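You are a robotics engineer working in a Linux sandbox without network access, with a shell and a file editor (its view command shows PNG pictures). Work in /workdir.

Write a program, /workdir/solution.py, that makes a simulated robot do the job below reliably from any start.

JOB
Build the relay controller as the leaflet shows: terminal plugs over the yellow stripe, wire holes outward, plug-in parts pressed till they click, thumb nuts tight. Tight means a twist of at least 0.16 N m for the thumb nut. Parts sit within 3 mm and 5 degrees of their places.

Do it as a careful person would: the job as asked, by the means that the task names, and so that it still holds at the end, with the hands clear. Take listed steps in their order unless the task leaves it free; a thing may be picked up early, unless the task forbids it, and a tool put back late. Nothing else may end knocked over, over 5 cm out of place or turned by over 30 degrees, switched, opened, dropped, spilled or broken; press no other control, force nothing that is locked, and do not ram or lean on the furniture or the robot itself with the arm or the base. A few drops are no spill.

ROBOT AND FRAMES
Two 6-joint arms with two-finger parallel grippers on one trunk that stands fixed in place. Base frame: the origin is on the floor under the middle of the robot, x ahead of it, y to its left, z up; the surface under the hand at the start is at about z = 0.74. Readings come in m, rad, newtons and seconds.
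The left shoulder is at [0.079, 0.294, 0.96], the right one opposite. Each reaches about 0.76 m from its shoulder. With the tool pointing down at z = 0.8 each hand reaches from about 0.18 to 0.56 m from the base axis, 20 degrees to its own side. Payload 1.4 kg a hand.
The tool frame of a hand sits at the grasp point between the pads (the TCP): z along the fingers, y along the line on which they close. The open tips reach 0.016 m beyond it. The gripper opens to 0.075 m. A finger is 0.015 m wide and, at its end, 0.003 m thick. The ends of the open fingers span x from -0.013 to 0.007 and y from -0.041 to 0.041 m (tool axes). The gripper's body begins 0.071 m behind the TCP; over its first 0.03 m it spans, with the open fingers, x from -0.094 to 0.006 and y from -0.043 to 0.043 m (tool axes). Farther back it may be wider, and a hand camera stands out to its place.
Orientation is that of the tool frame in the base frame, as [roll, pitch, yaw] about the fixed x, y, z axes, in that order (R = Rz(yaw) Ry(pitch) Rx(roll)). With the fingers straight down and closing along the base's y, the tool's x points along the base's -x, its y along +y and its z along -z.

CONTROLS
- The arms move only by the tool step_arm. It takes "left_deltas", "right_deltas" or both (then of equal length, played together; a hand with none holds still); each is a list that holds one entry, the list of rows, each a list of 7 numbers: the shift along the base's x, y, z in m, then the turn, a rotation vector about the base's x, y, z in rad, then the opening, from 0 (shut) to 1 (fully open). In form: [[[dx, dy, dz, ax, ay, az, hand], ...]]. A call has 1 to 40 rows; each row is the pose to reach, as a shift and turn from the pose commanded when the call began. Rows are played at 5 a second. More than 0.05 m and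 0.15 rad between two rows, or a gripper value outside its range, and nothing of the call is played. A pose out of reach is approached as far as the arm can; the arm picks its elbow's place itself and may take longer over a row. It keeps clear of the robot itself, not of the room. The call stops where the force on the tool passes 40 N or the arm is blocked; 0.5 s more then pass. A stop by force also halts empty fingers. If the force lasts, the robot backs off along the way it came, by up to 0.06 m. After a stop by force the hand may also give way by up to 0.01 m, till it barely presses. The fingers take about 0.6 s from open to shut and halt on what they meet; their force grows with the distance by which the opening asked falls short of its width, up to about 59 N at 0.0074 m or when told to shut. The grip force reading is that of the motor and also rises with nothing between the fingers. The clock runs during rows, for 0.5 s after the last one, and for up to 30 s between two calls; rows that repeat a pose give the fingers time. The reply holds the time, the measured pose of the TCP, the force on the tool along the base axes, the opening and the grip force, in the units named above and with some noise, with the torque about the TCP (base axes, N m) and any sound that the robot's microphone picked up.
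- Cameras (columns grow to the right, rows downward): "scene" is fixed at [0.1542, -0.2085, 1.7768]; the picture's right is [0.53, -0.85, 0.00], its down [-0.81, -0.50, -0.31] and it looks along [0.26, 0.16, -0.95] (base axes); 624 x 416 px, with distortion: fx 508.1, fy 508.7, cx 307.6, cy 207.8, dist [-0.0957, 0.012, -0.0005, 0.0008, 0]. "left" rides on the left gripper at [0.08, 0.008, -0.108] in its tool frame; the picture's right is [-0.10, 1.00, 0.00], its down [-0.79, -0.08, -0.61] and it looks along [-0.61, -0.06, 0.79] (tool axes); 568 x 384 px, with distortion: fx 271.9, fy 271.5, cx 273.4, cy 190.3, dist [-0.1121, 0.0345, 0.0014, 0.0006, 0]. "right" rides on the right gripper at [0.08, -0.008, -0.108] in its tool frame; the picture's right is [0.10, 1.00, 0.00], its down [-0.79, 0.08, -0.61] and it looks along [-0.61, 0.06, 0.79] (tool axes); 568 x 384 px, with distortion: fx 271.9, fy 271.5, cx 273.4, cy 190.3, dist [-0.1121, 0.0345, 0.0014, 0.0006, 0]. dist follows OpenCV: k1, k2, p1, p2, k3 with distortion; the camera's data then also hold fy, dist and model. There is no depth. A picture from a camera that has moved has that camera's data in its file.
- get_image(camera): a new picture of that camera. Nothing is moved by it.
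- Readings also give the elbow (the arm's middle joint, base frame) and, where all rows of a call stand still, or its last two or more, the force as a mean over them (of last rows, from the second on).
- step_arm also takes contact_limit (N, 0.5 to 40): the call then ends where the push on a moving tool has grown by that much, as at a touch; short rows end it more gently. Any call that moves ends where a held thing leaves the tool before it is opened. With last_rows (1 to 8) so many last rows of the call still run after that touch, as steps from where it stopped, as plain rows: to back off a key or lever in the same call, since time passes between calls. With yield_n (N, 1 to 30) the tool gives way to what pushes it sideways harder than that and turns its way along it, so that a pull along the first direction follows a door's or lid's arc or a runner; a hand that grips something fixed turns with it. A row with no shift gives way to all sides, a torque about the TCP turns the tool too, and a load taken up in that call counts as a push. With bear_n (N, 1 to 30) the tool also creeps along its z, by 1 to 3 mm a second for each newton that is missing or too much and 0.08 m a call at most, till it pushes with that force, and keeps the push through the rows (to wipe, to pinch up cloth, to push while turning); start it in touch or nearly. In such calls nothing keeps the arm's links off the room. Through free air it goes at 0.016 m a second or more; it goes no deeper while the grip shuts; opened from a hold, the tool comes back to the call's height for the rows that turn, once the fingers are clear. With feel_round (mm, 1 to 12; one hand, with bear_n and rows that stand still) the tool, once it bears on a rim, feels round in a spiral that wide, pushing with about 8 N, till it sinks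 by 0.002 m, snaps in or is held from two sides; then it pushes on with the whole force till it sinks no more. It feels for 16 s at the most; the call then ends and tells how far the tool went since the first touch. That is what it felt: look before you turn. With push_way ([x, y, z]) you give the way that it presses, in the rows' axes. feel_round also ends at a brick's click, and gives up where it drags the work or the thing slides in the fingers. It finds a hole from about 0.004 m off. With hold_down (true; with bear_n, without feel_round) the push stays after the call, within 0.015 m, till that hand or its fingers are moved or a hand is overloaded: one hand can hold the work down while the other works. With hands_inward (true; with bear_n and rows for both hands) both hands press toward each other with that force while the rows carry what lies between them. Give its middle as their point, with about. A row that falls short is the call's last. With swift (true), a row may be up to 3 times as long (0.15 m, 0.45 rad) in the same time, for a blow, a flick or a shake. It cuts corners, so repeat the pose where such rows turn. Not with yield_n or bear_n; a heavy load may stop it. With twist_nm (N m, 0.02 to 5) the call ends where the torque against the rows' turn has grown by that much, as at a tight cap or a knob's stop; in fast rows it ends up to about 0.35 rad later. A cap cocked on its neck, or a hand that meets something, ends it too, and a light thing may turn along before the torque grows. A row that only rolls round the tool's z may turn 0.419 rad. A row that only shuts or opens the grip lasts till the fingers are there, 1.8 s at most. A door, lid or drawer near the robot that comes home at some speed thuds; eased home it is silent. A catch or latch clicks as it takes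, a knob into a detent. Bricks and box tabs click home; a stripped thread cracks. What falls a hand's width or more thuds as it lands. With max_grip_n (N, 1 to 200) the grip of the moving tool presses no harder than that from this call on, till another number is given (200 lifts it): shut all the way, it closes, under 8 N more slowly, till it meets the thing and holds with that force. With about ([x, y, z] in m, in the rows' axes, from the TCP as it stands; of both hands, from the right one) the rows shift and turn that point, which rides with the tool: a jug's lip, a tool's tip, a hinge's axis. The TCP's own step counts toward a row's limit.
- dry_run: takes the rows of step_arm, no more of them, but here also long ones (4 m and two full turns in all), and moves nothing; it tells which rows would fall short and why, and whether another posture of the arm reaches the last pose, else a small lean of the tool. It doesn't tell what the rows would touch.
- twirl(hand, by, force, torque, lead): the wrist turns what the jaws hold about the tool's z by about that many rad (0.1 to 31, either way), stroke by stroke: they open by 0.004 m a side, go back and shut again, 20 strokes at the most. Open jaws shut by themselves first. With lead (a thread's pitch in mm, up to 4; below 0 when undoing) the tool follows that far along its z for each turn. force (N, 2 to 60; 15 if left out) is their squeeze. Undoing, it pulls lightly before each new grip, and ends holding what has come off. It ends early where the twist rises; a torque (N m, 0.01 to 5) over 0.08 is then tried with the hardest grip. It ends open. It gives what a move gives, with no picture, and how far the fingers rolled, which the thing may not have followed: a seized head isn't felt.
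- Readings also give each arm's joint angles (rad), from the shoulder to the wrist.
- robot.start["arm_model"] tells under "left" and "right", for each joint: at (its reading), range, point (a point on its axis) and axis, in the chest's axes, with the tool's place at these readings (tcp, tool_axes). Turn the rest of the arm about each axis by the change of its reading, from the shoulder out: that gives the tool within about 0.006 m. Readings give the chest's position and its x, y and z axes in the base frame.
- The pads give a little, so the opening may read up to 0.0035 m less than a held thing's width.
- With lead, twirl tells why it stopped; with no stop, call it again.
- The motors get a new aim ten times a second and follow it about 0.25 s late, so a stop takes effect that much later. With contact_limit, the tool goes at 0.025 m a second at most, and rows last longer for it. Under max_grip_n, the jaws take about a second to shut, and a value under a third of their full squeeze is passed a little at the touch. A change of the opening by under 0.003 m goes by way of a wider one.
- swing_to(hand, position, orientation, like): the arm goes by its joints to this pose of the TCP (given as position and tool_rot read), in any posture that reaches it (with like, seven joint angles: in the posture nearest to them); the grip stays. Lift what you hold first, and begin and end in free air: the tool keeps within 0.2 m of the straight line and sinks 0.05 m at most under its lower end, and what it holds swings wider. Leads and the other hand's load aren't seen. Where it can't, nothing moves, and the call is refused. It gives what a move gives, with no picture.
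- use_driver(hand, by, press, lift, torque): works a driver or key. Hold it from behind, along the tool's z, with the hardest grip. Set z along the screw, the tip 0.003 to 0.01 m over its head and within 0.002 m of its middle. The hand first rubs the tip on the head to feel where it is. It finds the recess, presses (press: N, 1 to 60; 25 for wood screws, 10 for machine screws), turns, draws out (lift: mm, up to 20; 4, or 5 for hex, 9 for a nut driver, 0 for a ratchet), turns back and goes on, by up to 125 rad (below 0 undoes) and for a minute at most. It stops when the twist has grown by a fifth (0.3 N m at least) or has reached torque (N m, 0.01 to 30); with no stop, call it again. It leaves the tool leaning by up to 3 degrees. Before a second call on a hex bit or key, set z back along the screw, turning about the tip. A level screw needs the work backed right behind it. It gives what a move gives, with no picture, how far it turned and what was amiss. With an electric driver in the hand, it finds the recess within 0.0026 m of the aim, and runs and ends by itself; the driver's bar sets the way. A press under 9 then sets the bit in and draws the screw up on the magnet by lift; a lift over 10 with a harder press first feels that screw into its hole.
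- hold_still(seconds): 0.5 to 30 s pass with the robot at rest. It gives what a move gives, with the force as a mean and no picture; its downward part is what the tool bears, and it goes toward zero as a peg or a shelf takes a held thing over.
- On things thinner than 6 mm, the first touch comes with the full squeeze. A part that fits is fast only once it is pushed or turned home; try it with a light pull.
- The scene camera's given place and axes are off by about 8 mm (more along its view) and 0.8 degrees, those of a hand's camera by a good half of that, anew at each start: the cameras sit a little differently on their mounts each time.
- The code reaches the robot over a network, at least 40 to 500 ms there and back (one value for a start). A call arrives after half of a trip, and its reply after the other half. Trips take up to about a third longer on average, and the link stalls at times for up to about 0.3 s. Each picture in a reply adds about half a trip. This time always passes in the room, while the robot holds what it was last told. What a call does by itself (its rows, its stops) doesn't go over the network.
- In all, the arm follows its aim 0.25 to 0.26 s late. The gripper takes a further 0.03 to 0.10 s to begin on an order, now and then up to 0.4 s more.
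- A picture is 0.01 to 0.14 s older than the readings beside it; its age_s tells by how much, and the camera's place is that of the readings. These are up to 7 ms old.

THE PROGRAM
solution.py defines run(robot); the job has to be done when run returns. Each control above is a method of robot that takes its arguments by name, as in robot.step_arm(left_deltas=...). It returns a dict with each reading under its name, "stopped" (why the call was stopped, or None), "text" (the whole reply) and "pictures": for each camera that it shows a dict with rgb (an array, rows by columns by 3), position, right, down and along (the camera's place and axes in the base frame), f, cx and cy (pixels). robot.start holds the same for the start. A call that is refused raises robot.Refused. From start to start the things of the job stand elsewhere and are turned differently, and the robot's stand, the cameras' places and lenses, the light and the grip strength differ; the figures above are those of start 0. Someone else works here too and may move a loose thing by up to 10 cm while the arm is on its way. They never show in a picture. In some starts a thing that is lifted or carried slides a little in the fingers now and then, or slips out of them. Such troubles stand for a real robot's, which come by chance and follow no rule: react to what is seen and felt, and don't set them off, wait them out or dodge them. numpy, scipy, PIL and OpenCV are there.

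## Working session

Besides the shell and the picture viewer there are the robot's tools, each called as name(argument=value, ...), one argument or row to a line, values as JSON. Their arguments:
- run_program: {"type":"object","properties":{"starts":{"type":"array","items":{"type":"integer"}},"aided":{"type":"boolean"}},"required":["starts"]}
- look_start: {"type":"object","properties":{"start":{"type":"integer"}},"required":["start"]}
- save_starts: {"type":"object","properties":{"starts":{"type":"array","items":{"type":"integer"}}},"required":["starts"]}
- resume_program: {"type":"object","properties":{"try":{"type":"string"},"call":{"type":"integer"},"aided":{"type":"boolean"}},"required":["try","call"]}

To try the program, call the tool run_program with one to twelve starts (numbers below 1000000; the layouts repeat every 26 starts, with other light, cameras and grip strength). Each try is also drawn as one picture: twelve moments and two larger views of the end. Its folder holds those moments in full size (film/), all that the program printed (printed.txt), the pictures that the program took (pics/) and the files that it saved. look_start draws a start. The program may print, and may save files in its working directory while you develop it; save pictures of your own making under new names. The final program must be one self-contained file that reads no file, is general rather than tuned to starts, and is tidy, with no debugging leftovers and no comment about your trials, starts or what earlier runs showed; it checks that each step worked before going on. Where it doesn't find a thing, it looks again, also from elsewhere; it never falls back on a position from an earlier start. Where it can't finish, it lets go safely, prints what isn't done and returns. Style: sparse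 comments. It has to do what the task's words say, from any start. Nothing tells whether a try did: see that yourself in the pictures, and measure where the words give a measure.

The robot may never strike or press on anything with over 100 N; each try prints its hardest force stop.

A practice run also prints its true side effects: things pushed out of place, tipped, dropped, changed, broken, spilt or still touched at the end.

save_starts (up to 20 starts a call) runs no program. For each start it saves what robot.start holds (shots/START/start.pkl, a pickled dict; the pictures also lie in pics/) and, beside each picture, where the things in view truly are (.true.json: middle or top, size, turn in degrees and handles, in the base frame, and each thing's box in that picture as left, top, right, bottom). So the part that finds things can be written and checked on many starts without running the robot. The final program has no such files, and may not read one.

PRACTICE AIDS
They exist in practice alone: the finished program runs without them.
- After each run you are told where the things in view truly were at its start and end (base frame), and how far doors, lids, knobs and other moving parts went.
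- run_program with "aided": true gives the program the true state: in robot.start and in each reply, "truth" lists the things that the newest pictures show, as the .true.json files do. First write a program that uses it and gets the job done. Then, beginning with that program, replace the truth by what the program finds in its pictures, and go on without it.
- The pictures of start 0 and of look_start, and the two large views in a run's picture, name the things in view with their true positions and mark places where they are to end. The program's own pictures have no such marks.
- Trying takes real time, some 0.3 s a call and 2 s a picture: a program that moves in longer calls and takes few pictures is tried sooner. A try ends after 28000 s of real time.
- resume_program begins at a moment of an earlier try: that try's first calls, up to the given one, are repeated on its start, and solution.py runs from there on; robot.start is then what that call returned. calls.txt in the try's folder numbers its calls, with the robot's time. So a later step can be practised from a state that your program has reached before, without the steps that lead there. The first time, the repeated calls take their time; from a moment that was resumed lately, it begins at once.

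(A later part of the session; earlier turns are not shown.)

View /workdir/v/a.png

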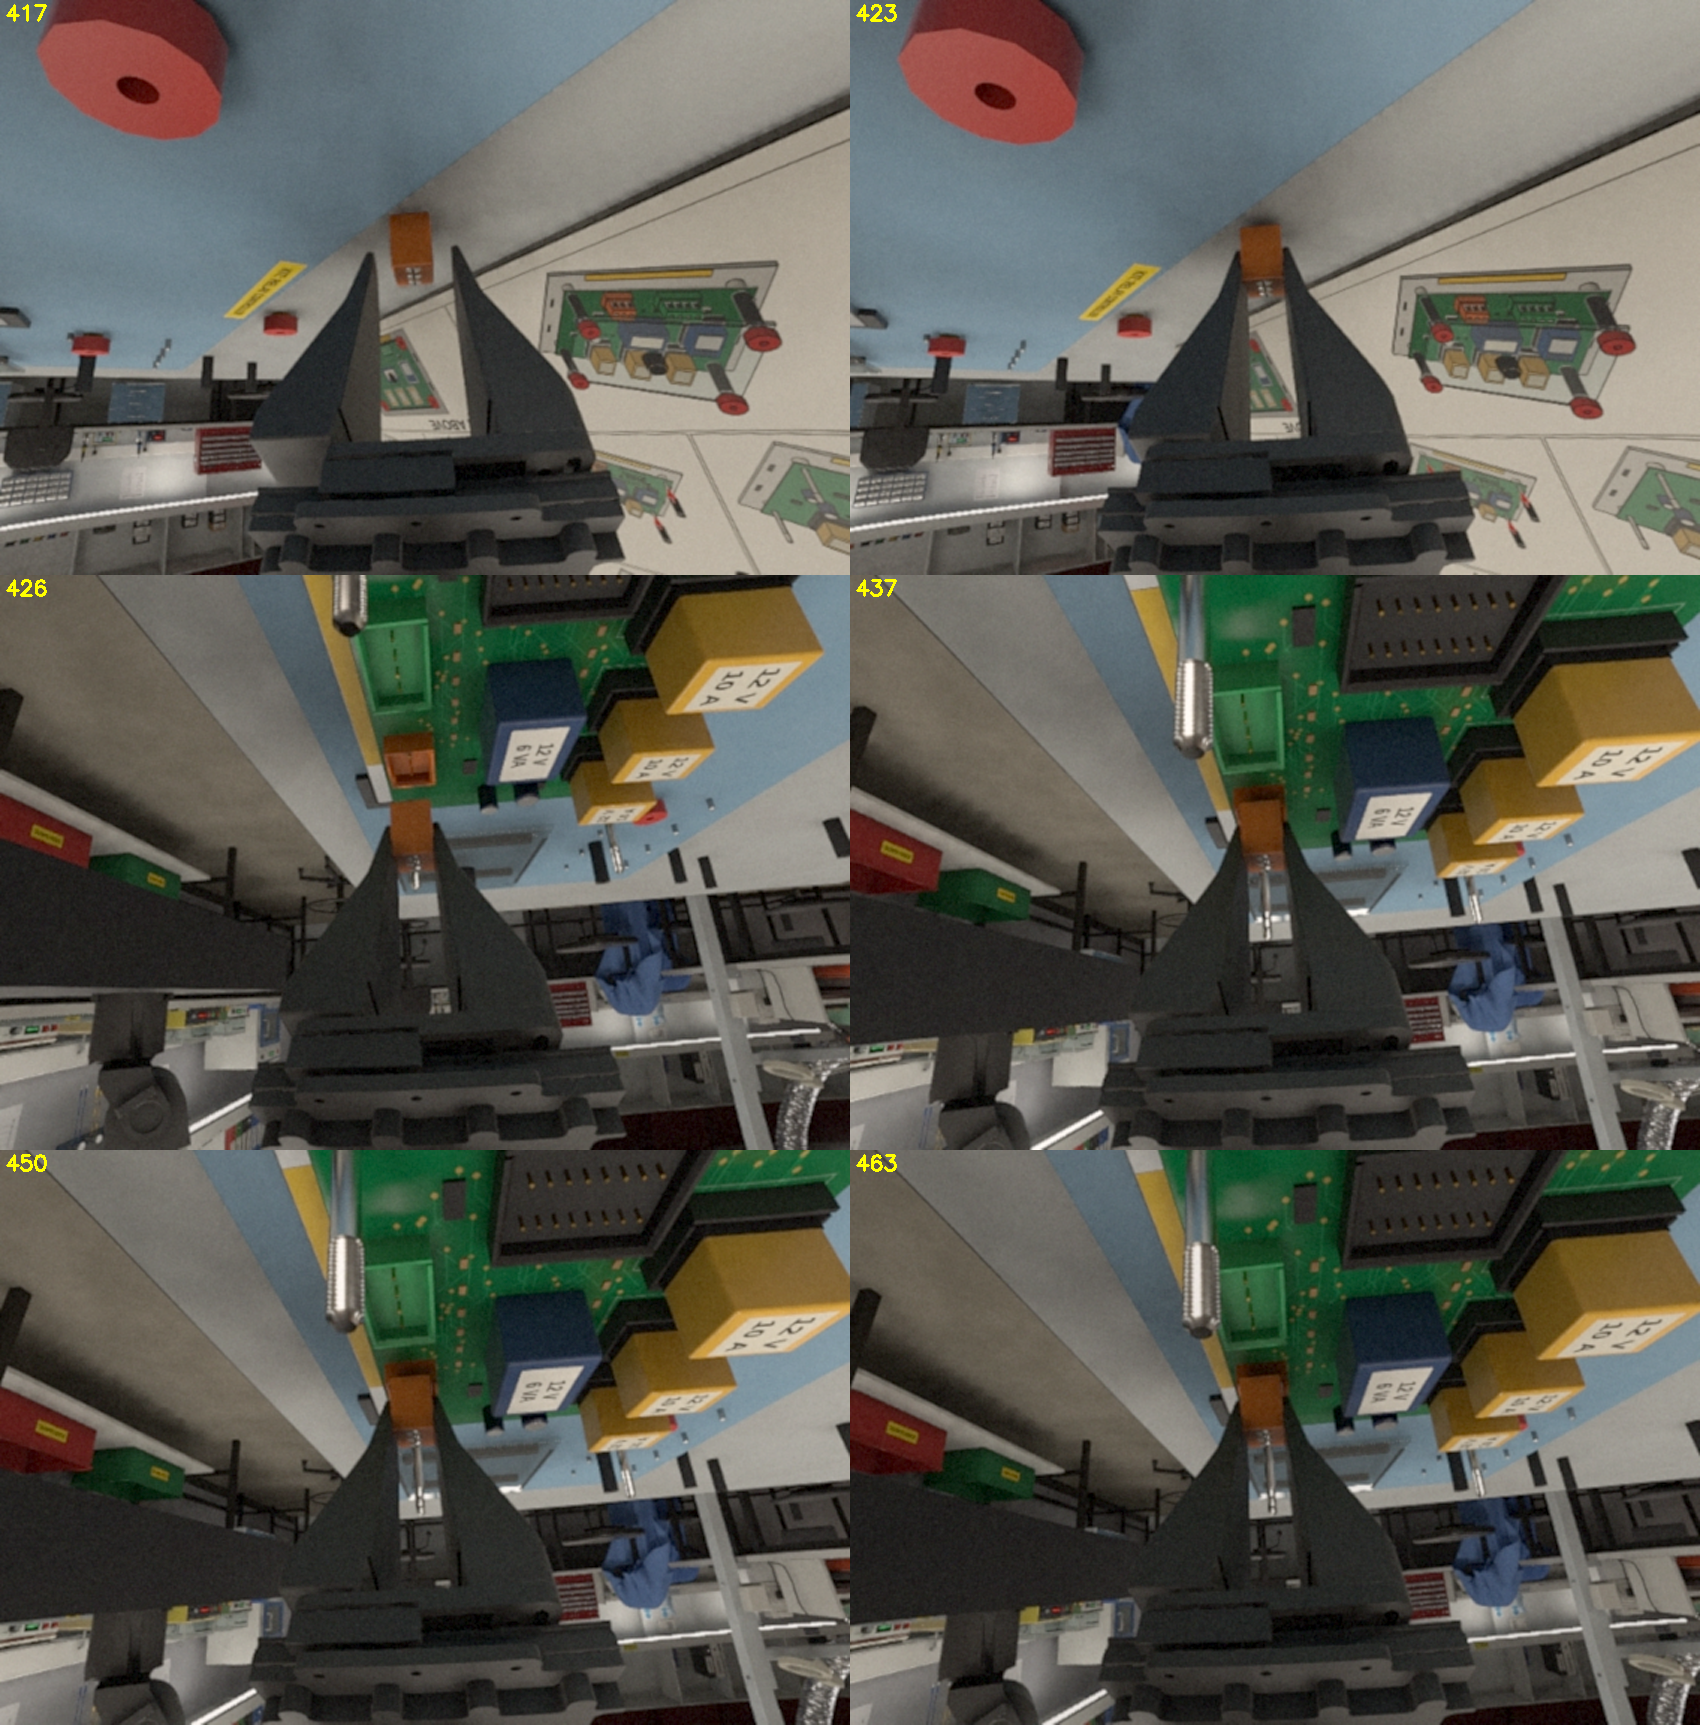

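```bash
cd /workdir; ls; wc -l src/*; cat src/70_job.py
```

```text
bak
dev
ed.py
mont.py
pics
runs
shots
show.py
sm.py
solution.py
src
start0
t1.py
t10.py
t11.py
t12.py
t13.py
t14.py
t2.py
t20.py
t21.py
t22.py
t23.py
t24.py
t25.py
t26.py
t27.py
t28.py
t29.py
t3.py
t30.py
t31.py
t32.py
t33.py
t34.py
t35.py
t36.py
t37.py
t38.py
t4.py
t40.py
t41.py
t42.py
t43.py
t44.py
t45.py
t46.py
t47.py
t48.py
t49.py
t5.py
t50.py
t51.py
t52.py
t6.py
t7.py
t8.py
t9.py
v
   169 src/10_kin.py
   443 src/20_vision.py
   214 src/30_models.py
   163 src/35_calib.py
   240 src/40_arm.py
   170 src/50_find.py
   191 src/55_bench.py
   208 src/60_plan.py
   483 src/70_job.py
  2281 total


# ---------------------------------------------------------------- handling parts

SQUEEZE = 45
HARDEST = 200
STEP = 5 * DEG
# A nut runs freely for this angle at least. The twist that is read includes the wrist's friction.
FREE_RUN = 1750 * DEG
TIGHT = 0.42
NUT_LIFT = 0.009
SINKING = spread((1e-5, 1e-5, 0.003), 1e-4)
SEATED = spread(0.001, 0.02)


def spot(bench, arm, part, resting=True):
    """Brings a part's pose up to date from where the hand is; False if it should show and doesn't.

    A resting part's height is known, so what is amiss there is put down to the hand. Any other can only sink."""
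    kind, shot = part.kind, bench.look(arm)
    others = neighbours([bench.fixture, *bench.things(part)], part.centre)
    doubt = spread((0.002, 0.002, 0.001 if shot.sure else 0.003), (1e-4, 1e-4, 0.15)) if resting else SINKING
    T, rating = kind.track(shot, part.T, (6, 3, 2) if shot.sure else (12, 6, 3, 2), doubt, others)
    trace('track', shot.share, rating, mmdeg(offset_of(T, part.T)))
    if rating > 0.15:
        amiss = resting * (part.T[2, 3] - T[2, 3])
        part.T, arm.tool = raised(T, amiss), raised(arm.tool, amiss)
    return rating > 0.15 or shot.sees(apply(part.T, kind.paint.points), others).mean() < 0.4


def pose_in_hand(grip, shot, T, grounded, caution):
    """A held part may have stayed, shifted along the ground, slid down or swung; gives the likeliest pose and its rating."""
    kind, across, pivot = grip.part.kind, shot.tool[:3, 1], shot.tool @ TO_PINCH
    ahead = unit(np.cross(across, EZ))
    up = np.cross(ahead, across)
    axes, turns = np.kron(np.eye(2), np.column_stack([ahead, across, up])), (0.2 if grip.wedged else 0.004, 0.03, 0.01)
    shifted, slid, free = (axes @ spread(np.array(d) * MM, turns) @ axes.T for d in ((2, 1, 0.1), (0.1, 0.5, 2), (2, 1, 2)))
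    usual = shifted if grounded else slid
    guesses = [(1, np.eye(4), usual),
               *((0.85 if grounded else 0.65, pose(p=a * MM * ahead), shifted) for a in (-9, -6, -3, 3, 6, 9)),
               *((0.55 if grounded else 0.85, pose(p=-a * MM * up), slid) for a in (3, 6, 9, 12)),
               *((0.5, pivot @ turn(1, a * DEG) @ inv(pivot), usual) for a in (-36, -24, -12, 12, 24, 36))]
    fits = [(odds, *kind.track(shot, move @ T, (5, 3, 2), doubt)) for odds, move, doubt in guesses]
    fits = [(min(odds, 0.6) if found[2, 3] > T[2, 3] + 0.002 else odds, found, rating) for odds, found, rating in fits]
    odds, found, rating = max(fits, key=lambda fit: fit[0] ** caution * (fit[2] + 0.1))
    return (found, rating) if odds > 0.8 else kind.track(shot, found, (3, 2), free)


def sense(bench, grip, grounded=False, caution=2):
    """Looks how a held part sits in the fingers."""
    arm, kind, height = grip.arm, grip.part.kind, grip.T[2, 3]
    if not grip.holding:
        raise Mishap(f"the {kind.name} isn't in the fingers")
    shot = bench.look(arm, [(kind.shape, grip.T)])
    T, rating = pose_in_hand(grip, shot, raised(grip.T, grounded * (height - grip.T[2, 3])), grounded, caution)
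    trace('sense', shot.share, rating, grounded, mmdeg(offset_of(inv(arm.tool) @ T, inv(grip.hold))), T)
    grip.hold = inv(T) @ arm.tool
    arm.load = apply(inv(grip.hold), np.vstack([kind.paint.points, kind.shape.corners]))


def straddle(bench, grip):
    """Brings the open fingers down round a part."""
    arm, part, kind = grip.arm, grip.part, grip.part.kind
    tool = part.T @ grip.hold
    depth = apply(part.T, kind.paint.points)[:, 2].max() - apply(tool, gripper_probes(grip.span))[:, 2].min()
    tried_before = any(norm(T[:3, 3] - tool[:3, 3]) < 0.02 for other in bench.arms for T in other.setbacks)
    bench.go(arm, arm.above(tool, depth + 0.018), grip.span + 2 * grip.gap)
    if not spot(bench, arm, part) and not tried_before:
        raise Mishap(f"the {kind.name} isn't where it was")
    drift = np.zeros(3)
    for _ in range(3):
        tool = part.T @ grip.hold
        down = arm.lifted(arm.joints(pose(p=-drift) @ tool), depth + 0.01)[::-1]
        arm.follow(np.vstack([arm.q, down]), 0.15)
        miss = apply(arm.tool, PINCH) - apply(tool, PINCH)
        trace('down', miss @ tool[:3, :3] * 1e3)
        if miss[2] < 0.005 and norm(miss) < 0.007:
            break
        if arm.adrift:
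            raise Mishap(f"the {arm.hand} arm can't get down to the {kind.name}")
        drift += np.clip(0.7 * miss * (1, 1, 0), -0.004, 0.004)
        arm.follow(arm.lifted(arm.q, 0.015), 0.3)
        spot(bench, arm, part)
    else:
        raise Mishap(f"the fingers don't get round the {kind.name}")
    spot(bench, arm, part)
    for _ in range(3):
        tool = part.T @ grip.hold
        miss = (apply(arm.tool, PINCH) - apply(tool, PINCH)) @ tool[:3, :3]
        trace('miss', miss * 1e3)
        if (abs(miss) < (0.002, 0.003, 0.002)).all():
            break
        arm.glide(tool, 0.04)


def pick(bench, grip):
    arm, part, kind = grip.arm, grip.part, grip.part.kind
    straddle(bench, grip)
    arm.pinch(HARDEST if kind.large else SQUEEZE)
    if grip.wedged:
        trace('wedged', arm.width * 1e3)
        arm.grip(grip.span + 2 * RELEASE_GAP)
        arm.pinch(SQUEEZE)
    trace('gripped', arm.width * 1e3, grip.span * 1e3)
    seat = inv(arm.tool) @ part.T
    across = unit(EY - seat[:3, 2] * seat[1, 2]) if kind.round and grip.axis < 2 else seat[:3, grip.axis]
    pinch = apply(seat, kind.pinch if grip.axis < 2 else kind.shape.centre)
    squaring = pose(rotation(np.cross(across * np.sign(across[1]), EY)), pinch * (1, 0, 1)) @ pose(p=-pinch)
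    grip.hold, bench.grip = inv(squaring @ seat), grip
    bench.parts.remove(part)
    arm.heard = ""
    sense(bench, grip, grounded=True)


def hand_back(bench, T):
    """Notes that the held part now rests in this pose."""
    grip, bench.grip = bench.grip, None
    grip.arm.load, grip.part.T = np.zeros((0, 3)), T
    bench.parts.append(grip.part)


def release(bench, grip, T):
    hand_back(bench, T)
    grip.arm.grip(grip.span + 2 * RELEASE_GAP)
    grip.arm.follow(grip.arm.lifted(grip.arm.q, 0.02), 0.2)


def set_down(bench, grip, T, rest):
    arm = grip.arm
    bench.go(arm, arm.above(T @ grip.hold, 0.022))
    sense(bench, grip)
    arm.glide(raised(T, -0.003) @ grip.hold, 0.1)
    trace('set', mmdeg(offset_of(grip.T, T)))
    release(bench, grip, rest)


def put_by(bench, grip):
    """Lowers a held part onto whatever is under it."""
    drop = bench.terrain().clearance(grip.T, grip.part.kind.paint.points, 0)
    grip.arm.glide(raised(grip.arm.tool, -max(drop, 0)))
    release(bench, grip, grip.T)


def engaged(grip, entry):
    """Whether a held part is so near its mate that it may be caught on it."""
    return norm(grip.T[:2, 3] - entry[:2, 3]) < 0.007 and grip.T[2, 3] < entry[2, 3] + 0.004


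def stays(grip, way, lift):
    """Tries with a light pull, up and then aside, whether a held part is caught on its stud."""
    arm = grip.arm
    before = arm.tool
    above = raised(before, lift)
    pulled = pose(p=0.011 * unit(way * (1, 1, 0))) @ above
    arm.follow(np.vstack([arm.q, arm.joints(np.array([above, pulled]))]), 0.1)
    caught = norm(arm.tool[:2, 3] - before[:2, 3]) < 0.007
    trace('stays', norm(arm.tool[:2, 3] - before[:2, 3]) / 0.011, (arm.tool[:3, 3] - before[:3, 3]) * 1e3, (pulled[:3, 3] - before[:3, 3]) * 1e3, arm.width * 1e3, arm.heard)
    if not grip.holding:
        raise Mishap(f"the {grip.part.kind.name} has slipped out")
    if caught:
        arm.glide(before, 0.1)
    return caught


def dives(bench, grip, entry):
    """Lowers a held part onto its mate time after time, each time where it most likely fits; yields where it lands."""
    arm = grip.arm
    if engaged(grip, entry):
        yield grip.T[:3, 3] - entry[:3, 3]
    bench.go(arm, arm.above(entry @ grip.hold, 0.018))
    sense(bench, grip)
    spots = np.mgrid[-14:15, -14:15, :1][..., 0].transpose(1, 2, 0) * 0.5 * MM
    belief, drift = (1 + (norm(spots) / 0.002) ** 2) ** -2, np.zeros(3)
    for attempt in range(9):
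        best = spots.reshape(-1, 3)[ndimage.gaussian_filter(belief, 2).argmax()]
        target = pose(p=best - drift) @ entry
        if attempt:
            arm.follow(arm.lifted(arm.q, max(entry[2, 3] - grip.T[2, 3], 0) + 0.008), 0.2)
            sense(bench, grip, caution=2 if attempt < 2 else 1)
        if joint_margin(arm.calibration.joints(target @ grip.hold)) < -0.03 or (grip.wedged and abs(grip.hold[2, 1]) > 0.06):
            return
        if arm.adrift:
            arm.regain(bench.terrain())
        arm.settle(raised(target, 0.007) @ grip.hold)
        if not attempt:
            sense(bench, grip)
        trace('over', mmdeg(offset_of(grip.T, target)))
        arm.follow(np.vstack([arm.q, arm.joints(np.array([raised(target, z) @ grip.hold for z in (0.004, -0.009)]))]), 0.06)
        landed = grip.T[:3, 3] - entry[:3, 3]
        trace('dive', attempt, best[:2] * 1e3, drift[:2] * 1e3, landed * 1e3)
        if not grip.holding:
            raise Mishap(f"the {grip.part.kind.name} has slipped out")
        yield landed
        landed = landed * (1, 1, 0)
        belief *= 1 - 0.85 * np.exp(-(norm(spots - landed) / 0.0017) ** 4)
        drift += np.clip(landed - best, -0.004, 0.004) / min(attempt + 1.5, 3)


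def lower(bench, grip, goal):
    """Slides a part down its studs; False if it jams or has gone down beside them."""
    arm, pushes, height = grip.arm, [12, 8, 5], grip.T[2, 3] - goal[2, 3]
    for z in np.linspace(height, -0.004, 2 + int(abs(height) / 0.02))[1:]:
        target = raised(goal, z)
        arm.glide(target @ grip.hold)
        trace('lowered', mmdeg(offset_of(grip.T, goal)))
        while pushes and grip.holding and grip.T[2, 3] > target[2, 3] + 0.006:
            arm.push(pushes.pop(), grip.T[:3, 3])
            arm.settle(target @ grip.hold)
            trace('pushed', mmdeg(offset_of(grip.T, goal)))
        if grip.T[2, 3] > target[2, 3] + 0.01 or not grip.holding:
            break
    sense(bench, grip, caution=1)
    miss = grip.T[:3, 3] - goal[:3, 3]
    if grip.part.kind.large:
        return norm(miss[:2]) < 0.0045 and miss[2] < 0.004
    return norm(miss[:2]) < 0.006 and miss[2] < 0.012 and stays(grip, miss, 0.003)


def press(bench, grip, goal):
    """Presses a part into its socket, harder each time, till it clicks or is seen to be home."""
    for newtons in (10, 17, 24, 30):
        pressed = grip.arm.push(newtons, grip.T[:3, 3])
        trace('press', newtons, mmdeg(offset_of(grip.T, goal)), grip.arm.heard)
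        if grip.arm.clicked or not pressed:
            return grip.arm.clicked
        sense(bench, grip)
    return norm(grip.T[:3, 3] - goal[:3, 3]) < 0.0025


def stroke_of(arm, place, hold):
    """The longest run of a nut's poses, turning clockwise, that the arm can follow with this hold."""
    poses = pose(p=place) @ turn(2, -np.arange(0, 4 * np.pi, STEP))
    runs, count = ndimage.label(arm.strain(poses @ hold) < 1.7)
    return poses[runs == 1 + np.bincount(runs)[1:].argmax()] if count else poses[:0]


def screw(bench, arm, tools, speed, newtons):
    """Turns the nut in the fingers along these poses, bit by bit once it may seat; True if it gets tight."""
    place = apply(tools[0], PINCH)
    stud = norm(STUDS - place[:2]).argmin()
    while len(tools):
        count = int(max((FREE_RUN - bench.turned[stud]) / STEP, np.interp(bench.twists[stud], (0.15, TIGHT), (9, 2))))
        aims = arm.paced(np.vstack([arm.q, arm.joints(tools[:count])]), speed)
        bench.turned[stud] += len(tools[:count]) * STEP
        tools = tools[count:]
        if not arm.play(aims + [arm.bearing(q, -newtons * EZ, place) for q in aims], swift=True):
            arm.setbacks.append(arm.tool)
            raise Mishap(f"the turn was cut short: {arm.stopped}")
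        trace('screw', count * 5, int(bench.turned[stud] / DEG), arm.width * 1e3, arm.twist, (inverse(arm.hand, arm.aim) - arm.q)[5], arm.heard)
        bench.twists[stud] = max(bench.twists[stud], arm.twist)
        if arm.twist > TIGHT:
            arm.call("hold_still", seconds=0.5)
            if arm.twist > 0.85 * TIGHT:
                return True
    return False


def start_nut(bench, grip, entry, landed):
    """Gives a nut that has found its stud a first turn; True if the thread has caught."""
    arm = grip.arm
    if landed[2] > -0.0007 and norm(landed[:2]) > 0.0013 and not stays(grip, entry[:3, 3], NUT_LIFT):
        return False
    tools = stroke_of(arm, np.r_[entry[:2, 3], grip.T[2, 3]], grip.hold) @ grip.hold
    if len(tools):
        screw(bench, arm, tools[norm(offset_of(tools, arm.tool)[:, 3:]).argmin():], 1.0, 3)
    return stays(grip, entry[:3, 3], NUT_LIFT)


def tighten(bench, arm, part):
    """Runs a started nut down, stroke by stroke."""
    tilts = np.array([0, 10, -10, 20, -20]) * DEG
    holds = tool_pose(0.0115 * EZ, 0, tilts) @ inv(TO_PINCH)
    hold = max(holds, key=lambda hold: len(stroke_of(arm, part.T[:3, 3], hold)) - 30 * abs(hold[2, 0]))
    length = len(stroke_of(arm, part.T[:3, 3], hold))
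    for stroke in range(int(2 * FREE_RUN / (length * STEP)) if length > 5 else 0):
        tools = stroke_of(arm, part.T[:3, 3], hold) @ hold
        arm.grip(0.044)
        back = tools[norm(offset_of(tools, arm.tool)[:, 3:]).argmin()::-1]
        arm.follow(np.vstack([arm.q, arm.joints(raised(back, 0.001))]), 2.2, swift=True)
        if stroke % 2 == 0 and not spot(bench, arm, part, resting=False):
            break
        trace('back', length * 5, mmdeg(offset_of(arm.tool, tools[0])), part.T[2, 3] * 1e3)
        arm.grip(0, max_grip_n=HARDEST)
        if arm.adrift or abs(arm.width - NUT.spans[0]) > 0.005:
            break
        if screw(bench, arm, raised(tools, arm.tool[2, 3] - tools[0, 2, 3]), 2.0, 1):
            arm.grip(0.044)
            if part.T[2, 3] < STACK_Z[NUT] + 0.004:
                return
    raise Mishap("the thumb nut doesn't run down")


def shows_in_place(bench, arm, part):
    others = neighbours([bench.fixture, *bench.things(part)], part.centre)

    def shows(shot):
        rating = part.kind.track(shot, part.T, (3, 2), SEATED, others)[1]
        trace('confirm', part.kind.name, rating)
        return rating > 0.3

    return shows(bench.look(arm)) or any(map(shows, bench.survey(part.centre[None], 2, (), part)))


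def check_sockets(bench):
    """Looks whether all that has been plugged in is still there. A plug's empty socket shows some of the plug's edges."""
    def shows(part, shot):
        others = neighbours([bench.fixture, *bench.things(part)], part.centre)
        share = fit_pose([shot], part.kind.shape, part.T, (3, 2), SEATED, others)[1]
        trace('check', part.kind.name, share)
        return share > (0.4 if part.kind in (GREEN_PLUG, ORANGE_PLUG) else 0.12)

    shots = []
    for part in bench.parts:
        if part.fitted and part.kind.name in SOCKETS and not any(shows(part, shot) for shot in shots):
            shots += bench.survey(part.centre[None], 2, shots, part)
            part.fitted = any(shows(part, shot) for shot in shots)


def fit(bench, grip, goal):
    """Brings a held part home; False if it is still in the fingers."""
    arm, part, kind = grip.arm, grip.part, grip.part.kind
    plugs_in = kind.name in SOCKETS
    entry = raised(goal, RIM_Z - SEAT_Z if plugs_in else STUD_TOP - goal[2, 3])
    if kind is NUT:
        entry = [*stroke_of(arm, entry[:3, 3], grip.hold), entry][0]
    for landed in dives(bench, grip, entry):
        if kind is NUT:
            if start_nut(bench, grip, entry, landed):
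                hand_back(bench, pose(p=np.r_[goal[:2, 3], np.clip(grip.T[2, 3], goal[2, 3], STUD_TOP - 0.002)]))
                tighten(bench, arm, part)
                part.T, part.fitted = goal, True
                return True
        elif plugs_in:
            if (arm.clicked or landed[2] < -0.003) and press(bench, grip, goal):
                release(bench, grip, goal)
                part.fitted = True
                return True
        elif landed[2] < -0.006 and lower(bench, grip, goal):
            release(bench, grip, goal)
            part.fitted = not kind.large or shows_in_place(bench, arm, part)
            return True
    return False


# ---------------------------------------------------------------- the job

def open_goals(bench, kind):
    if kind.name in SOCKETS:
        goals = [shift(x * MM, y * MM, BOARD_Z + SEAT_Z) for x, y in SOCKETS[kind.name]]
    else:
        goals = [shift(x, y, STACK_Z[kind]) for x, y in ([(0, 0)] if kind.large else STUDS)]
    return [T for T in goals if all(norm(T[:2, 3] - part.T[:2, 3]) > 0.01 for part in bench.fitted(kind))]


def seek(bench, kind):
    """Looks for missing parts round the place where one was lost, and then over the whole table."""
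    place, bench.lost, shots = bench.lost, None, []
    hints = [raised(goal, 0.003) for goal in open_goals(bench, kind)]
    if place is not None:
        near = TABLE_AREA[np.argsort(norm((TABLE_AREA - place)[:, :2]))[:45]]
        shots = bench.survey(near, 4)
        bench.search([kind], shots, near, hints, least=0.45)
    if bench.missing(kind):
        shots += bench.survey(TABLE_AREA, 16)
        bench.search([kind], shots, TABLE_AREA, hints)
    trace('sought', kind.name, place, len(shots), *[part.T for part in bench.loose(kind)])


def fetch(bench, kind):
    plan = Plan(bench, kind, open_goals(bench, kind))
    part = min(bench.loose(kind), key=lambda part: plan.taking(part).cost)
    if not bench.inspect(part):
        return
    for goal in open_goals(bench, kind) if kind.reversible else ():
        if norm(part.T[:3, 3] - goal[:3, 3]) < 0.002:
            part.T = goal
            part.fitted = shows_in_place(bench, bench.busy, part)
    if part.fitted:
        return
    grip = plan.taking(part)
    if grip.hold is None:
        bench.forget(part)
        raise Mishap(f"the fingers can't get at the {kind.name}")
    tool = part.T @ grip.hold
    trace('====', kind.name, grip.arm.hand, grip.cost, grip.gap, part.T, tool)
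    try:
        pick(bench, grip)
    except Mishap:
        grip.arm.setbacks.append(tool)
        bench.phantoms.append(part.T[:3, 3])
        raise


def deliver(bench, grip):
    kind = grip.part.kind
    plan = Plan(bench, kind, open_goals(bench, kind))
    goal, cost = plan.fitting(grip.arm, grip.hold, grip.span, bench.terrain())
    T, rest, detour = plan.leaving(grip)
    misses = norm(offset_of(plan.goals, grip.T) * (1, 1, 0, 0.02, 0.02, 0.02))
    if misses.min() < 0.007:
        goal, cost = plan.goals[misses.argmin()], 0
    trace('goal', goal, cost, T, detour)
    if goal is not None and cost <= detour and grip.tries < 2:
        grip.tries += 1
        try:
            if fit(bench, grip, goal):
                return
        except Mishap:
            grip.arm.setbacks.append(goal @ grip.hold)
            raise
    grip.tries += 2
    if kind is NUT and misses.min() < 0.007 and stays(grip, goal[:3, 3], NUT_LIFT):
        release(bench, grip, grip.T)
    elif T is None or grip.tries > 6:
        put_by(bench, grip)
    else:
        set_down(bench, grip, T, rest)


def recover(bench):
    """Notes a part that has left the fingers, and frees empty fingers."""
    grip, arm = bench.grip, bench.busy
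    if grip and not grip.holding:
        bench.grip, bench.lost, arm.load = None, grip.T[:3, 3], np.zeros((0, 3))
    if arm and not bench.grip and arm.opening == 0:
        arm.grip(arm.width + 0.012)


def advance(bench, kind):
    """Takes the next step with the parts of this kind."""
    try:
        recover(bench)
        if bench.grip:
            deliver(bench, bench.grip)
        elif bench.lost is not None or not bench.loose(kind):
            seek(bench, kind)
        else:
            fetch(bench, kind)
    except (Mishap, ValueError) as mishap:
        bench.note(mishap)


def withdraw(bench):
    """Sets down what is still held and takes the hands clear."""
    for _ in range(6):
        try:
            recover(bench)
            if bench.grip:
                bench.grip.tries += 2
                deliver(bench, bench.grip)
            bench.park()
            return
        except Mishap as mishap:
            bench.note(mishap)
    print("Not done: taking the hands clear")


def build(bench):
    """Fits the parts kind by kind, and doesn't build on over one that is missing."""
    patience = {kind: 10 * kind.count + 30 for kind in ORDER}
    while True:
        kind = next((kind for kind in ORDER if open_goals(bench, kind)), None)
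        if kind is None or not patience[kind]:
            return
        patience[kind] -= 1
        advance(bench, kind)
        if kind in (RELAY, MODULE, LONG_SPACER) and not open_goals(bench, kind):
            check_sockets(bench)


def run(robot):
    try:
        bench = Bench(robot)
        bench.take_stock()
    except Mishap as mishap:
        print(f"Not done: the whole job, as {mishap}")
        return
    trace('stock', len(bench.parts))
    build(bench)
    trace('end', len(bench.survey(np.array([[0, 0, 0.05]]), 2)) if not bench.grip else 0)
    withdraw(bench)
    missing = ", ".join(f"{len(open_goals(bench, kind))} x {kind.name}" for kind in ORDER if open_goals(bench, kind))
    print(f"Not done: {missing} (last trouble: {bench.trouble})" if missing else "The controller is built.")
```

```bash
cd /workdir; cat src/55_bench.py src/50_find.py
```

```text
# ---------------------------------------------------------------- keeping track of the table

TABLE_AREA = np.array([(x, y, 0.005) for x in np.arange(-0.13, 0.38, 0.035) for y in np.arange(-0.51, 0.52, 0.035)
                       if x < 0.3 or abs(y) > 0.15])


class Outlooks:
    """The postures from which an arm can look over the table."""

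    def __init__(self, arm, terrain):
        bearing, out, z, roll, tilt = (a.ravel() for a in np.meshgrid(
            np.arange(-70, 41, 11) * DEG * SIDE[arm.hand], np.arange(0.24, 0.62, 0.05), (0.083, 0.12, 0.2),
            np.arange(-105, 106, 30) * DEG, np.array([-20, 0, 25]) * DEG))
        T = tool_pose(np.zeros(3), bearing + roll, tilt)
        T[:, :2, 3] = np.c_[out * np.cos(bearing), out * np.sin(bearing)] + shoulder(arm.hand)[:2]
        T = inv(arm.calibration.site) @ T
        T[:, 2, 3] = z
        T = T[arm.strain(T) < 1.2]
        self.tools = T[terrain.clearance(T, gripper_probes(FULL_OPENING)[::7], 0.03) > 0.03]
        self.cameras = self.tools @ arm.camera.mount
        self.frame = Shot(arm.robot.start["pictures"][arm.hand])
        self.frame.blocked = ndimage.maximum_filter(gripper_mask(self.frame, arm.camera.mount, FULL_OPENING), 31)

    def quality(self, points):
        out = np.zeros((len(self.tools), len(points)), np.float32)
        for k, point in enumerate(points):
            ray = point - self.cameras[:, :3, 3]
            uv = self.frame.pixels(np.einsum("ni,nij->nj", ray, self.cameras[:, :3, :3]))
            out[:, k] = (self.frame.shows(uv, 18 if len(points) > 1 else 45) * np.interp(norm(ray), (0.15, 0.33, 0.65), (1, 0.7, 0))
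                         * np.interp(-unit(ray)[:, 2], (0.4, 0.65, 0.85, 1), (0, 1, 1, 0.7)))
        return out

    def unhidden(self, point, terrain):
        line = point + np.arange(0.015, 0.13, 0.006)[:, None, None] * unit(self.cameras[:, :3, 3] - point)
        return (line[..., 2] > terrain.height(line)).all(0)


class Bench:
    """What is known of the things on the table, and the looking that keeps it up to date."""

    def __init__(self, robot):
        site = find_site(robot.start["pictures"])
        self.arms = [Arm(robot, hand, site) for hand in HANDS]
        self.parts, self.terrains = [], {}
        self.turned, self.twists = np.zeros((2, len(STUDS)))
        self.busy = self.grip = self.lost = self.trouble = None
        self.whim, self.phantoms = np.random.default_rng(0), []
        self.fixture = (FIXTURE, np.eye(4))
        self.floor = Terrain([self.fixture, (NEXT_TABLE, np.eye(4))])
        self.leaflets = [(LEAFLET, shift(0.25, y, TABLE_Z) @ turn(1, -LEAFLET_SLOPE)) for y in (-0.07, 0.08)]
        self.fixed = Terrain(self.leaflets, self.floor)
        for arm in self.arms:
            arm.camera.locate(robot.start["pictures"][arm.hand], arm.q, arm.width, [self.fixture], [])
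            arm.travel(arm.rest, self.fixed)
        self.outlooks = [Outlooks(arm, self.fixed) for arm in self.arms]

    def things(self, but=None):
        return [(part.kind.shape, part.T) for part in self.parts if part is not but]

    def fitted(self, kind):
        return [part for part in self.parts if part.kind is kind and part.fitted]

    def loose(self, kind):
        return [part for part in self.parts if part.kind is kind and not part.fitted]

    def missing(self, kind):
        return kind.count - sum(part.kind is kind for part in self.parts)

    def terrain(self, but=None):
        key = b"".join(T.tobytes() for _, T in self.things(but))
        if key not in self.terrains:
            self.terrains = dict(list(self.terrains.items())[-1:] + [(key, Terrain(self.things(but), self.fixed))])
        return self.terrains[key]

    def ground(self, kind):
        """What a loose part of this kind may lie on."""
        ground = Terrain([(p.kind.shape, p.T) for p in self.parts if p.kind.large and not kind.large], self.floor)
        ground.heights[:] = ndimage.grey_opening(ground.heights, 3)
        return ground

    def note(self, mishap):
        trace('MISHAP', mishap)
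        self.trouble = str(mishap)
        for arm in self.arms:
            arm.adrift = True

    def park(self):
        if self.busy:
            self.busy.travel(self.busy.rest, self.terrain())
        self.busy = None

    def go(self, arm, q, opening=None):
        if arm is not self.busy:
            self.park()
            arm.adrift = True
        self.busy = arm
        arm.travel(q, self.terrain(), opening)

    def look(self, arm, held=()):
        """Takes a picture, and from it the tool's true pose."""
        scenery = [self.fixture] + [(BOARD.shape, part.T) for part in self.fitted(BOARD)]
        others = [thing for thing in self.things() if thing[1] is not scenery[-1][1]]
        shot = arm.camera.locate(arm.picture(), arm.q, arm.width, scenery, [*others, *held], arm.trim)
        arm.tool = shot.tool
        return shot

    def survey(self, points, count, earlier=(), part=None):
        """Pictures of these points from several sides; of all at once if they belong to one part."""
        quality = np.vstack([outlooks.quality(points) for outlooks in self.outlooks])
        eyes = np.vstack([outlooks.cameras[:, :3, 3] for outlooks in self.outlooks])
        options = [(arm, T) for arm, outlooks in zip(self.arms, self.outlooks) for T in outlooks.tools]
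        side = np.array([SIDE[arm.hand] for arm, _ in options])
        appeal = self.whim.uniform(0.85, 1, len(options))
        if part:
            quality = quality.mean(1, keepdims=True) ** 2
            appeal *= 0.1 + np.concatenate([outlooks.unhidden(points[0], self.terrain(part)) for outlooks in self.outlooks])
            appeal *= 1 + 0.3 * side * (SIDE[self.busy.hand] if self.busy else 0)
        for shot in earlier:
            appeal *= np.minimum(norm(eyes - shot.eye) / 0.2, 1)
        need, chosen = np.ones(quality.shape[1]), []
        while len(chosen) < count and appeal.any():
            k = (quality @ need * appeal).argmax()
            appeal[k] = 0
            if self.terrain().clearance(options[k][1], gripper_probes(FULL_OPENING), 0.02) > 0.02:
                chosen.append(options[k])
                need *= 1 - 0.75 * quality[k]
                appeal *= np.minimum(norm(eyes - eyes[k]) / (0.2 if part else 0.08), 1)
        shots = []
        for arm in sorted(self.arms, key=lambda arm: arm is not self.busy):
            postures = [arm.calibration.joints(T) for owner, T in chosen if owner is arm]
            while postures:
                try:
                    self.go(arm, postures.pop(np.argmin(norm(np.array(postures) - arm.q))), FULL_OPENING)
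                    shots.append(self.look(arm))
                except Mishap as mishap:
                    self.note(mishap)
        return shots

    def search(self, kinds, shots, points, hints=(), least=0.17):
        """Adds the missing parts of these kinds that the pictures show among these points or near these poses."""
        if not shots:
            raise Mishap("the hands can't get to where they could look")
        low, high = points.min(0) - 0.02, points.max(0) + 0.02
        evidence = Evidence(shots, low, high, self.ground(kinds[0]), self.leaflets[0][1])
        for kind in kinds:
            known, ground, missing = [self.fixture, *self.things()], self.ground(kind), self.missing(kind)
            fits = [refine(kind, shots, T, ground, neighbours(known, T[:3, 3])) for T in hints]
            fits = [(T, rating) for T, rating in fits if rating > 0.3]
            for place in evidence.places(kind, known)[:missing + 14]:
                if sum(rating > 0.5 for _, rating in fits) < missing:
                    T, rating = identify(kind, shots, place, ground, known + self.leaflets)
                    rating *= 0.4 if sunk(kind, T, ground) else 1
                    fits += [(T, rating)] if rating > least else []
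                    known += [(kind.shape, T)] if rating > 0.4 else []
            fits.sort(key=lambda fit: -fit[1] * 0.5 ** sum(norm(fit[0][:3, 3] - place) < 0.02 for place in self.phantoms))
            for part in (Part(kind, T) for T, _ in fits):
                if self.missing(kind) and all(norm(part.centre - other.centre) > 0.011 for other in self.parts):
                    self.parts.append(part)

    def take_stock(self):
        shots = self.survey(TABLE_AREA, 16)
        self.leaflets = [(LEAFLET, find_leaflet(shots))]
        self.fixed, self.terrains = Terrain(self.leaflets, self.floor), {}
        self.outlooks = [Outlooks(arm, self.fixed) for arm in self.arms]
        self.search((BOARD, COVER, *SMALL_KINDS), shots, TABLE_AREA)

    def inspect(self, part):
        """Looks closely at a part to bring its pose up to date; False if it is gone."""
        kind, shots = part.kind, []
        others = [self.fixture, *self.leaflets, *self.things(part)]
        for count in (2, 1, 1):
            place = apply(part.T, kind.patch)
            corners = apply(part.T, kind.shape.corners[:8 * kind.large:2])
            shots += self.survey(np.vstack([place, corners]), count, shots, part)
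            T, rating = identify(kind, shots, place, self.ground(kind), others, [part.T])
            trace("inspect", kind.name, len(shots), rating, certainty(kind, shots, T, others), T)
            if rating > 0.2:
                part.T = T
            if rating < 0.08 or (rating > 0.45 and certainty(kind, shots, T, others) > 0.12):
                break
        if rating <= 0.2:
            self.forget(part)
        return rating > 0.2

    def forget(self, part):
        """Gives a part up as lost, or as something else that was taken for it."""
        self.parts.remove(part)
        self.lost = part.centre
        self.phantoms.append(part.T[:3, 3])


# ---------------------------------------------------------------- finding parts

YAWS = turn(2, np.arange(24) * 15 * DEG)
# Upright, upside down, and on each of the four sides.
STANCES = np.array([turn(0, 0), turn(1, np.pi), *turn(1, [np.pi / 2, -np.pi / 2]), *turn(0, [np.pi / 2, -np.pi / 2])])
HALF_TURNS = np.array([np.eye(4), turn(0, np.pi), turn(1, np.pi), turn(2, np.pi)])
JITTER = np.random.default_rng(0).normal(size=(90, 6)) * (np.arange(90) > 0)[:, None]
LOOSE = spread(0.004, 0.15)
FLAT = spread((0.004, 0.004, 1e-5), (1e-4, 1e-4, 0.15))


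class Part:
    def __init__(self, kind, T):
        self.kind, self.T, self.fitted = kind, T, False

    @property
    def centre(self):
        return apply(self.T, self.kind.shape.centre)


def about_centre(kind, T, turns):
    centre = pose(p=kind.patch)
    return T @ centre @ turns @ inv(centre)


def tidied(kind, T):
    """The same placement of a round part, with its y axis level and, if both ends are alike, its top up."""
    if kind.reversible and T[2, 2] < 0:
        T = about_centre(kind, T, HALF_TURNS[1])
    return T @ turn(2, np.arctan2(T[2, 1], T[2, 0])) if kind.round else T


def squared(kind, T):
    """The nearest pose with one of the part's axes plumb, and how far it leans from that."""
    T = tidied(kind, T)
    k = np.argmax(abs(T[2, :3]))
    axis = np.cross(T[:3, k] * np.sign(T[2, k]), EZ)
    lean = np.arcsin(min(norm(axis), 1))
    return about_centre(kind, T, pose(rotation(T[:3, :3].T @ unit(axis) * lean))), lean


def sunk(kind, T, ground):
    centre = apply(T, kind.shape.centre)
    return centre[2] < ground.height(centre) + 0.002 and not kind.large


def nearest_shots(shots, point, others, count):
    seeing = [shot for shot in shots if shot.sees(point[None], others)[0]]
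    return sorted(seeing, key=lambda shot: norm(shot.eye - point))[:count]


def neighbours(things, place):
    return [(shape, T) for shape, T in things
            if shape is not LEAFLET and norm(apply(T, shape.centre) - place) < 0.035 + norm(shape.size) / 2]


def unexplained(kind, shots, known):
    """The pictures without the known things that could be taken for this kind of part."""
    alike = [COLOUR_NAMES.index(c) for c in (("white", "any") if kind is SHORT_SPACER else (kind.colour,))]
    hulls = [apply(T, shape.hull(i, 0.001)) for shape, T in known
             for i in ([0] if shape.size.max() < 0.05 else np.flatnonzero(np.isin(shape.colour, alike)))
             if kind is not SHORT_SPACER or shape.half[i].max() < 0.04]
    return [shot.without(hulls) for shot in shots]


def painted(paint, shots, poses):
    right, seen = paint.score(shots, poses)
    return right - 0.4 * seen


def climb(paint, shots, T, about, scales):
    """Moves a pose at random, by ever less, to where its colours fit the pictures best."""
    for shrink in (1, 0.7, 0.4):
        steps = JITTER * scales * shrink
        moves = np.tile(np.eye(4), (len(steps), 1, 1))
        moves[:, :3, :3] = Rotation.from_rotvec(steps[:, 3:]).as_matrix()
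        centre = apply(T, about)
        moves[:, :3, 3] = centre + steps[:, :3] - moves[:, :3, :3] @ centre
        T = moves[painted(paint, shots, moves @ T).argmax()] @ T
    return T


def refine(kind, shots, T, ground, others, reaches=(5, 3, 2)):
    """Fits a part's pose, stands it on what is under it if it nearly does, and rates the result."""
    T, share = fit_pose(shots, kind.shape, T, reaches, LOOSE, others)
    flat, lean = squared(kind, T)
    gap = apply(flat, kind.shape.corners)[:, 2].min() - ground.height(apply(flat, kind.shape.centre))
    if not kind.large and lean < 8 * DEG and abs(gap) < 0.004:
        flat, flat_share = fit_pose(shots, kind.shape, raised(flat, -gap), (3, 2), FLAT, others)
        if flat_share > 0.8 * share:
            T, share = flat, max(share, flat_share)
    return tidied(kind, T), share * kind.paint.rating(shots, T, others)


def identify(kind, shots, place, ground, others, hints=()):
    """The pose of such a part near this place that explains the pictures best, and its rating."""
    shots = unexplained(kind, nearest_shots(shots, place, [thing for thing in others if thing[0] is LEAFLET], 5), others)
    if not shots:
        return pose(p=place), 0.0
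    others = neighbours(others, place)
    sectors = np.array_split(turn(2, np.arange(-21, 360 / kind.spins - 21, 3) * DEG), 4) if kind.large else [YAWS]
    stances = STANCES[[0] if kind.large else [0, 2] if kind.reversible else [0, 1, 2] if kind.round else range(6)]
    scales = np.array((0.003, 0.003, 0.003, 0.03, 0.03, 0.04) if kind.large else (0.003, 0.003, 0.0015, 0.08, 0.08, 0.15))

    def best_of(poses, count):
        poses = np.array(poses)
        return list(poses[np.argsort(-painted(kind.paint, shots, poses))[:count]])

    seeds = []
    for stance, yaws in itertools.product(stances, sectors):
        poses = yaws @ stance @ pose(p=-kind.patch)
        z = ground.height(place) + 0.004 * kind.large - apply(poses[0], kind.shape.corners)[:, 2].min()
        seeds.append(climb(kind.paint, shots, best_of(shift(*place[:2], z) @ poses, 1)[0], kind.patch, scales))
    if not kind.large:
        seeds = best_of(seeds, 3)
        turned = [about_centre(kind, T, pose(rotation(T[2, :3] * np.pi / 2))) for T in seeds]
        seeds = best_of(seeds + [climb(kind.paint, shots, T, kind.patch, scales) for T in turned], 4)
    fits = []
    for T in [*seeds, *hints]:
        T = fit_pose(shots, kind.shape, T, (9, 6) if kind.large else (5,), LOOSE, others)[0]
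        if not kind.large:
            T = max(about_centre(kind, T, HALF_TURNS), key=lambda twin: kind.paint.rating(shots, twin, others))
        fits.append(refine(kind, shots, T, ground, others, (4, 2, 2)))
    return max(fits, key=lambda fit: fit[1])


def certainty(kind, shots, T, others):
    """How much better this pose fits than the part turned round or over."""
    twins = HALF_TURNS[1:1 if kind.reversible or kind.large else 3 if kind.spins > 1 else 4]
    rivals = [kind.paint.rating(shots, twin, others) for twin in about_centre(kind, T, twins)]
    return kind.paint.rating(shots, T, others) - max(rivals, default=0)


def find_leaflet(shots):
    x, y, yaw = (a.ravel() for a in np.mgrid[0.22:0.4:0.012, -0.16:0.2:0.018, -0.36:0.37:0.06])
    poses = turn(2, yaw) @ turn(1, -LEAFLET_SLOPE)
    poses[:, :3, 3] = np.c_[x, y, np.full(len(x), TABLE_Z)]
    shots = nearest_shots(shots, np.array([0.32, 0.0, 0.04]), (), 5)
    scores = np.concatenate([painted(LEAFLET_PRINT, shots, some) for some in np.array_split(poses, 8)])
    return climb(LEAFLET_PRINT, shots, poses[scores.argmax()], np.zeros(3), np.array([0.005, 0.008, 0, 0, 0, 0.03]))


class Evidence:
    """How the pictures colour each spot just above the ground."""

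    CELL = 0.004

    def __init__(self, shots, low, high, ground, leaflet):
        grid = np.mgrid[low[0]:high[0]:self.CELL, low[1]:high[1]:self.CELL, :1][..., 0].transpose(1, 2, 0)
        grid[..., 2] = ndimage.grey_opening(ground.height(grid), 3) + 0.01
        self.grid, self.shots, self.views = grid, shots, []
        clear = (apply(inv(leaflet), grid)[..., 2] > 0) | (abs(apply(inv(leaflet), grid)[..., 1]) > 0.215)
        for shot in shots:
            uv = shot.project(grid)
            weight = shot.sees(grid, [(LEAFLET, leaflet)], uv) * clear / np.maximum(norm(grid - shot.eye), 0.25)
            self.views.append((np.int16(np.rint(uv)), np.float32(weight)))

    def places(self, kind, known):
        """Spots that show the kind's colour, best first."""
        found, total = 0, 2
        for shot, (uv, weight) in zip(unexplained(kind, self.shots, known), self.views):
            weight = weight * shot.shows(uv)
            found, total = found + weight * shot.like(kind.colour, uv), total + weight
        span = min(np.median(kind.shape.size), 0.026)
        found = ndimage.gaussian_filter(found / total, 0.25 * span / self.CELL)
        found -= 0.8 * backdrop(found, 17)
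        peaks = (found == ndimage.maximum_filter(found, 2 * round(0.7 * span / self.CELL) + 1)) & (found > 0.1)
        return self.grid[peaks][np.argsort(-found[peaks])]
```

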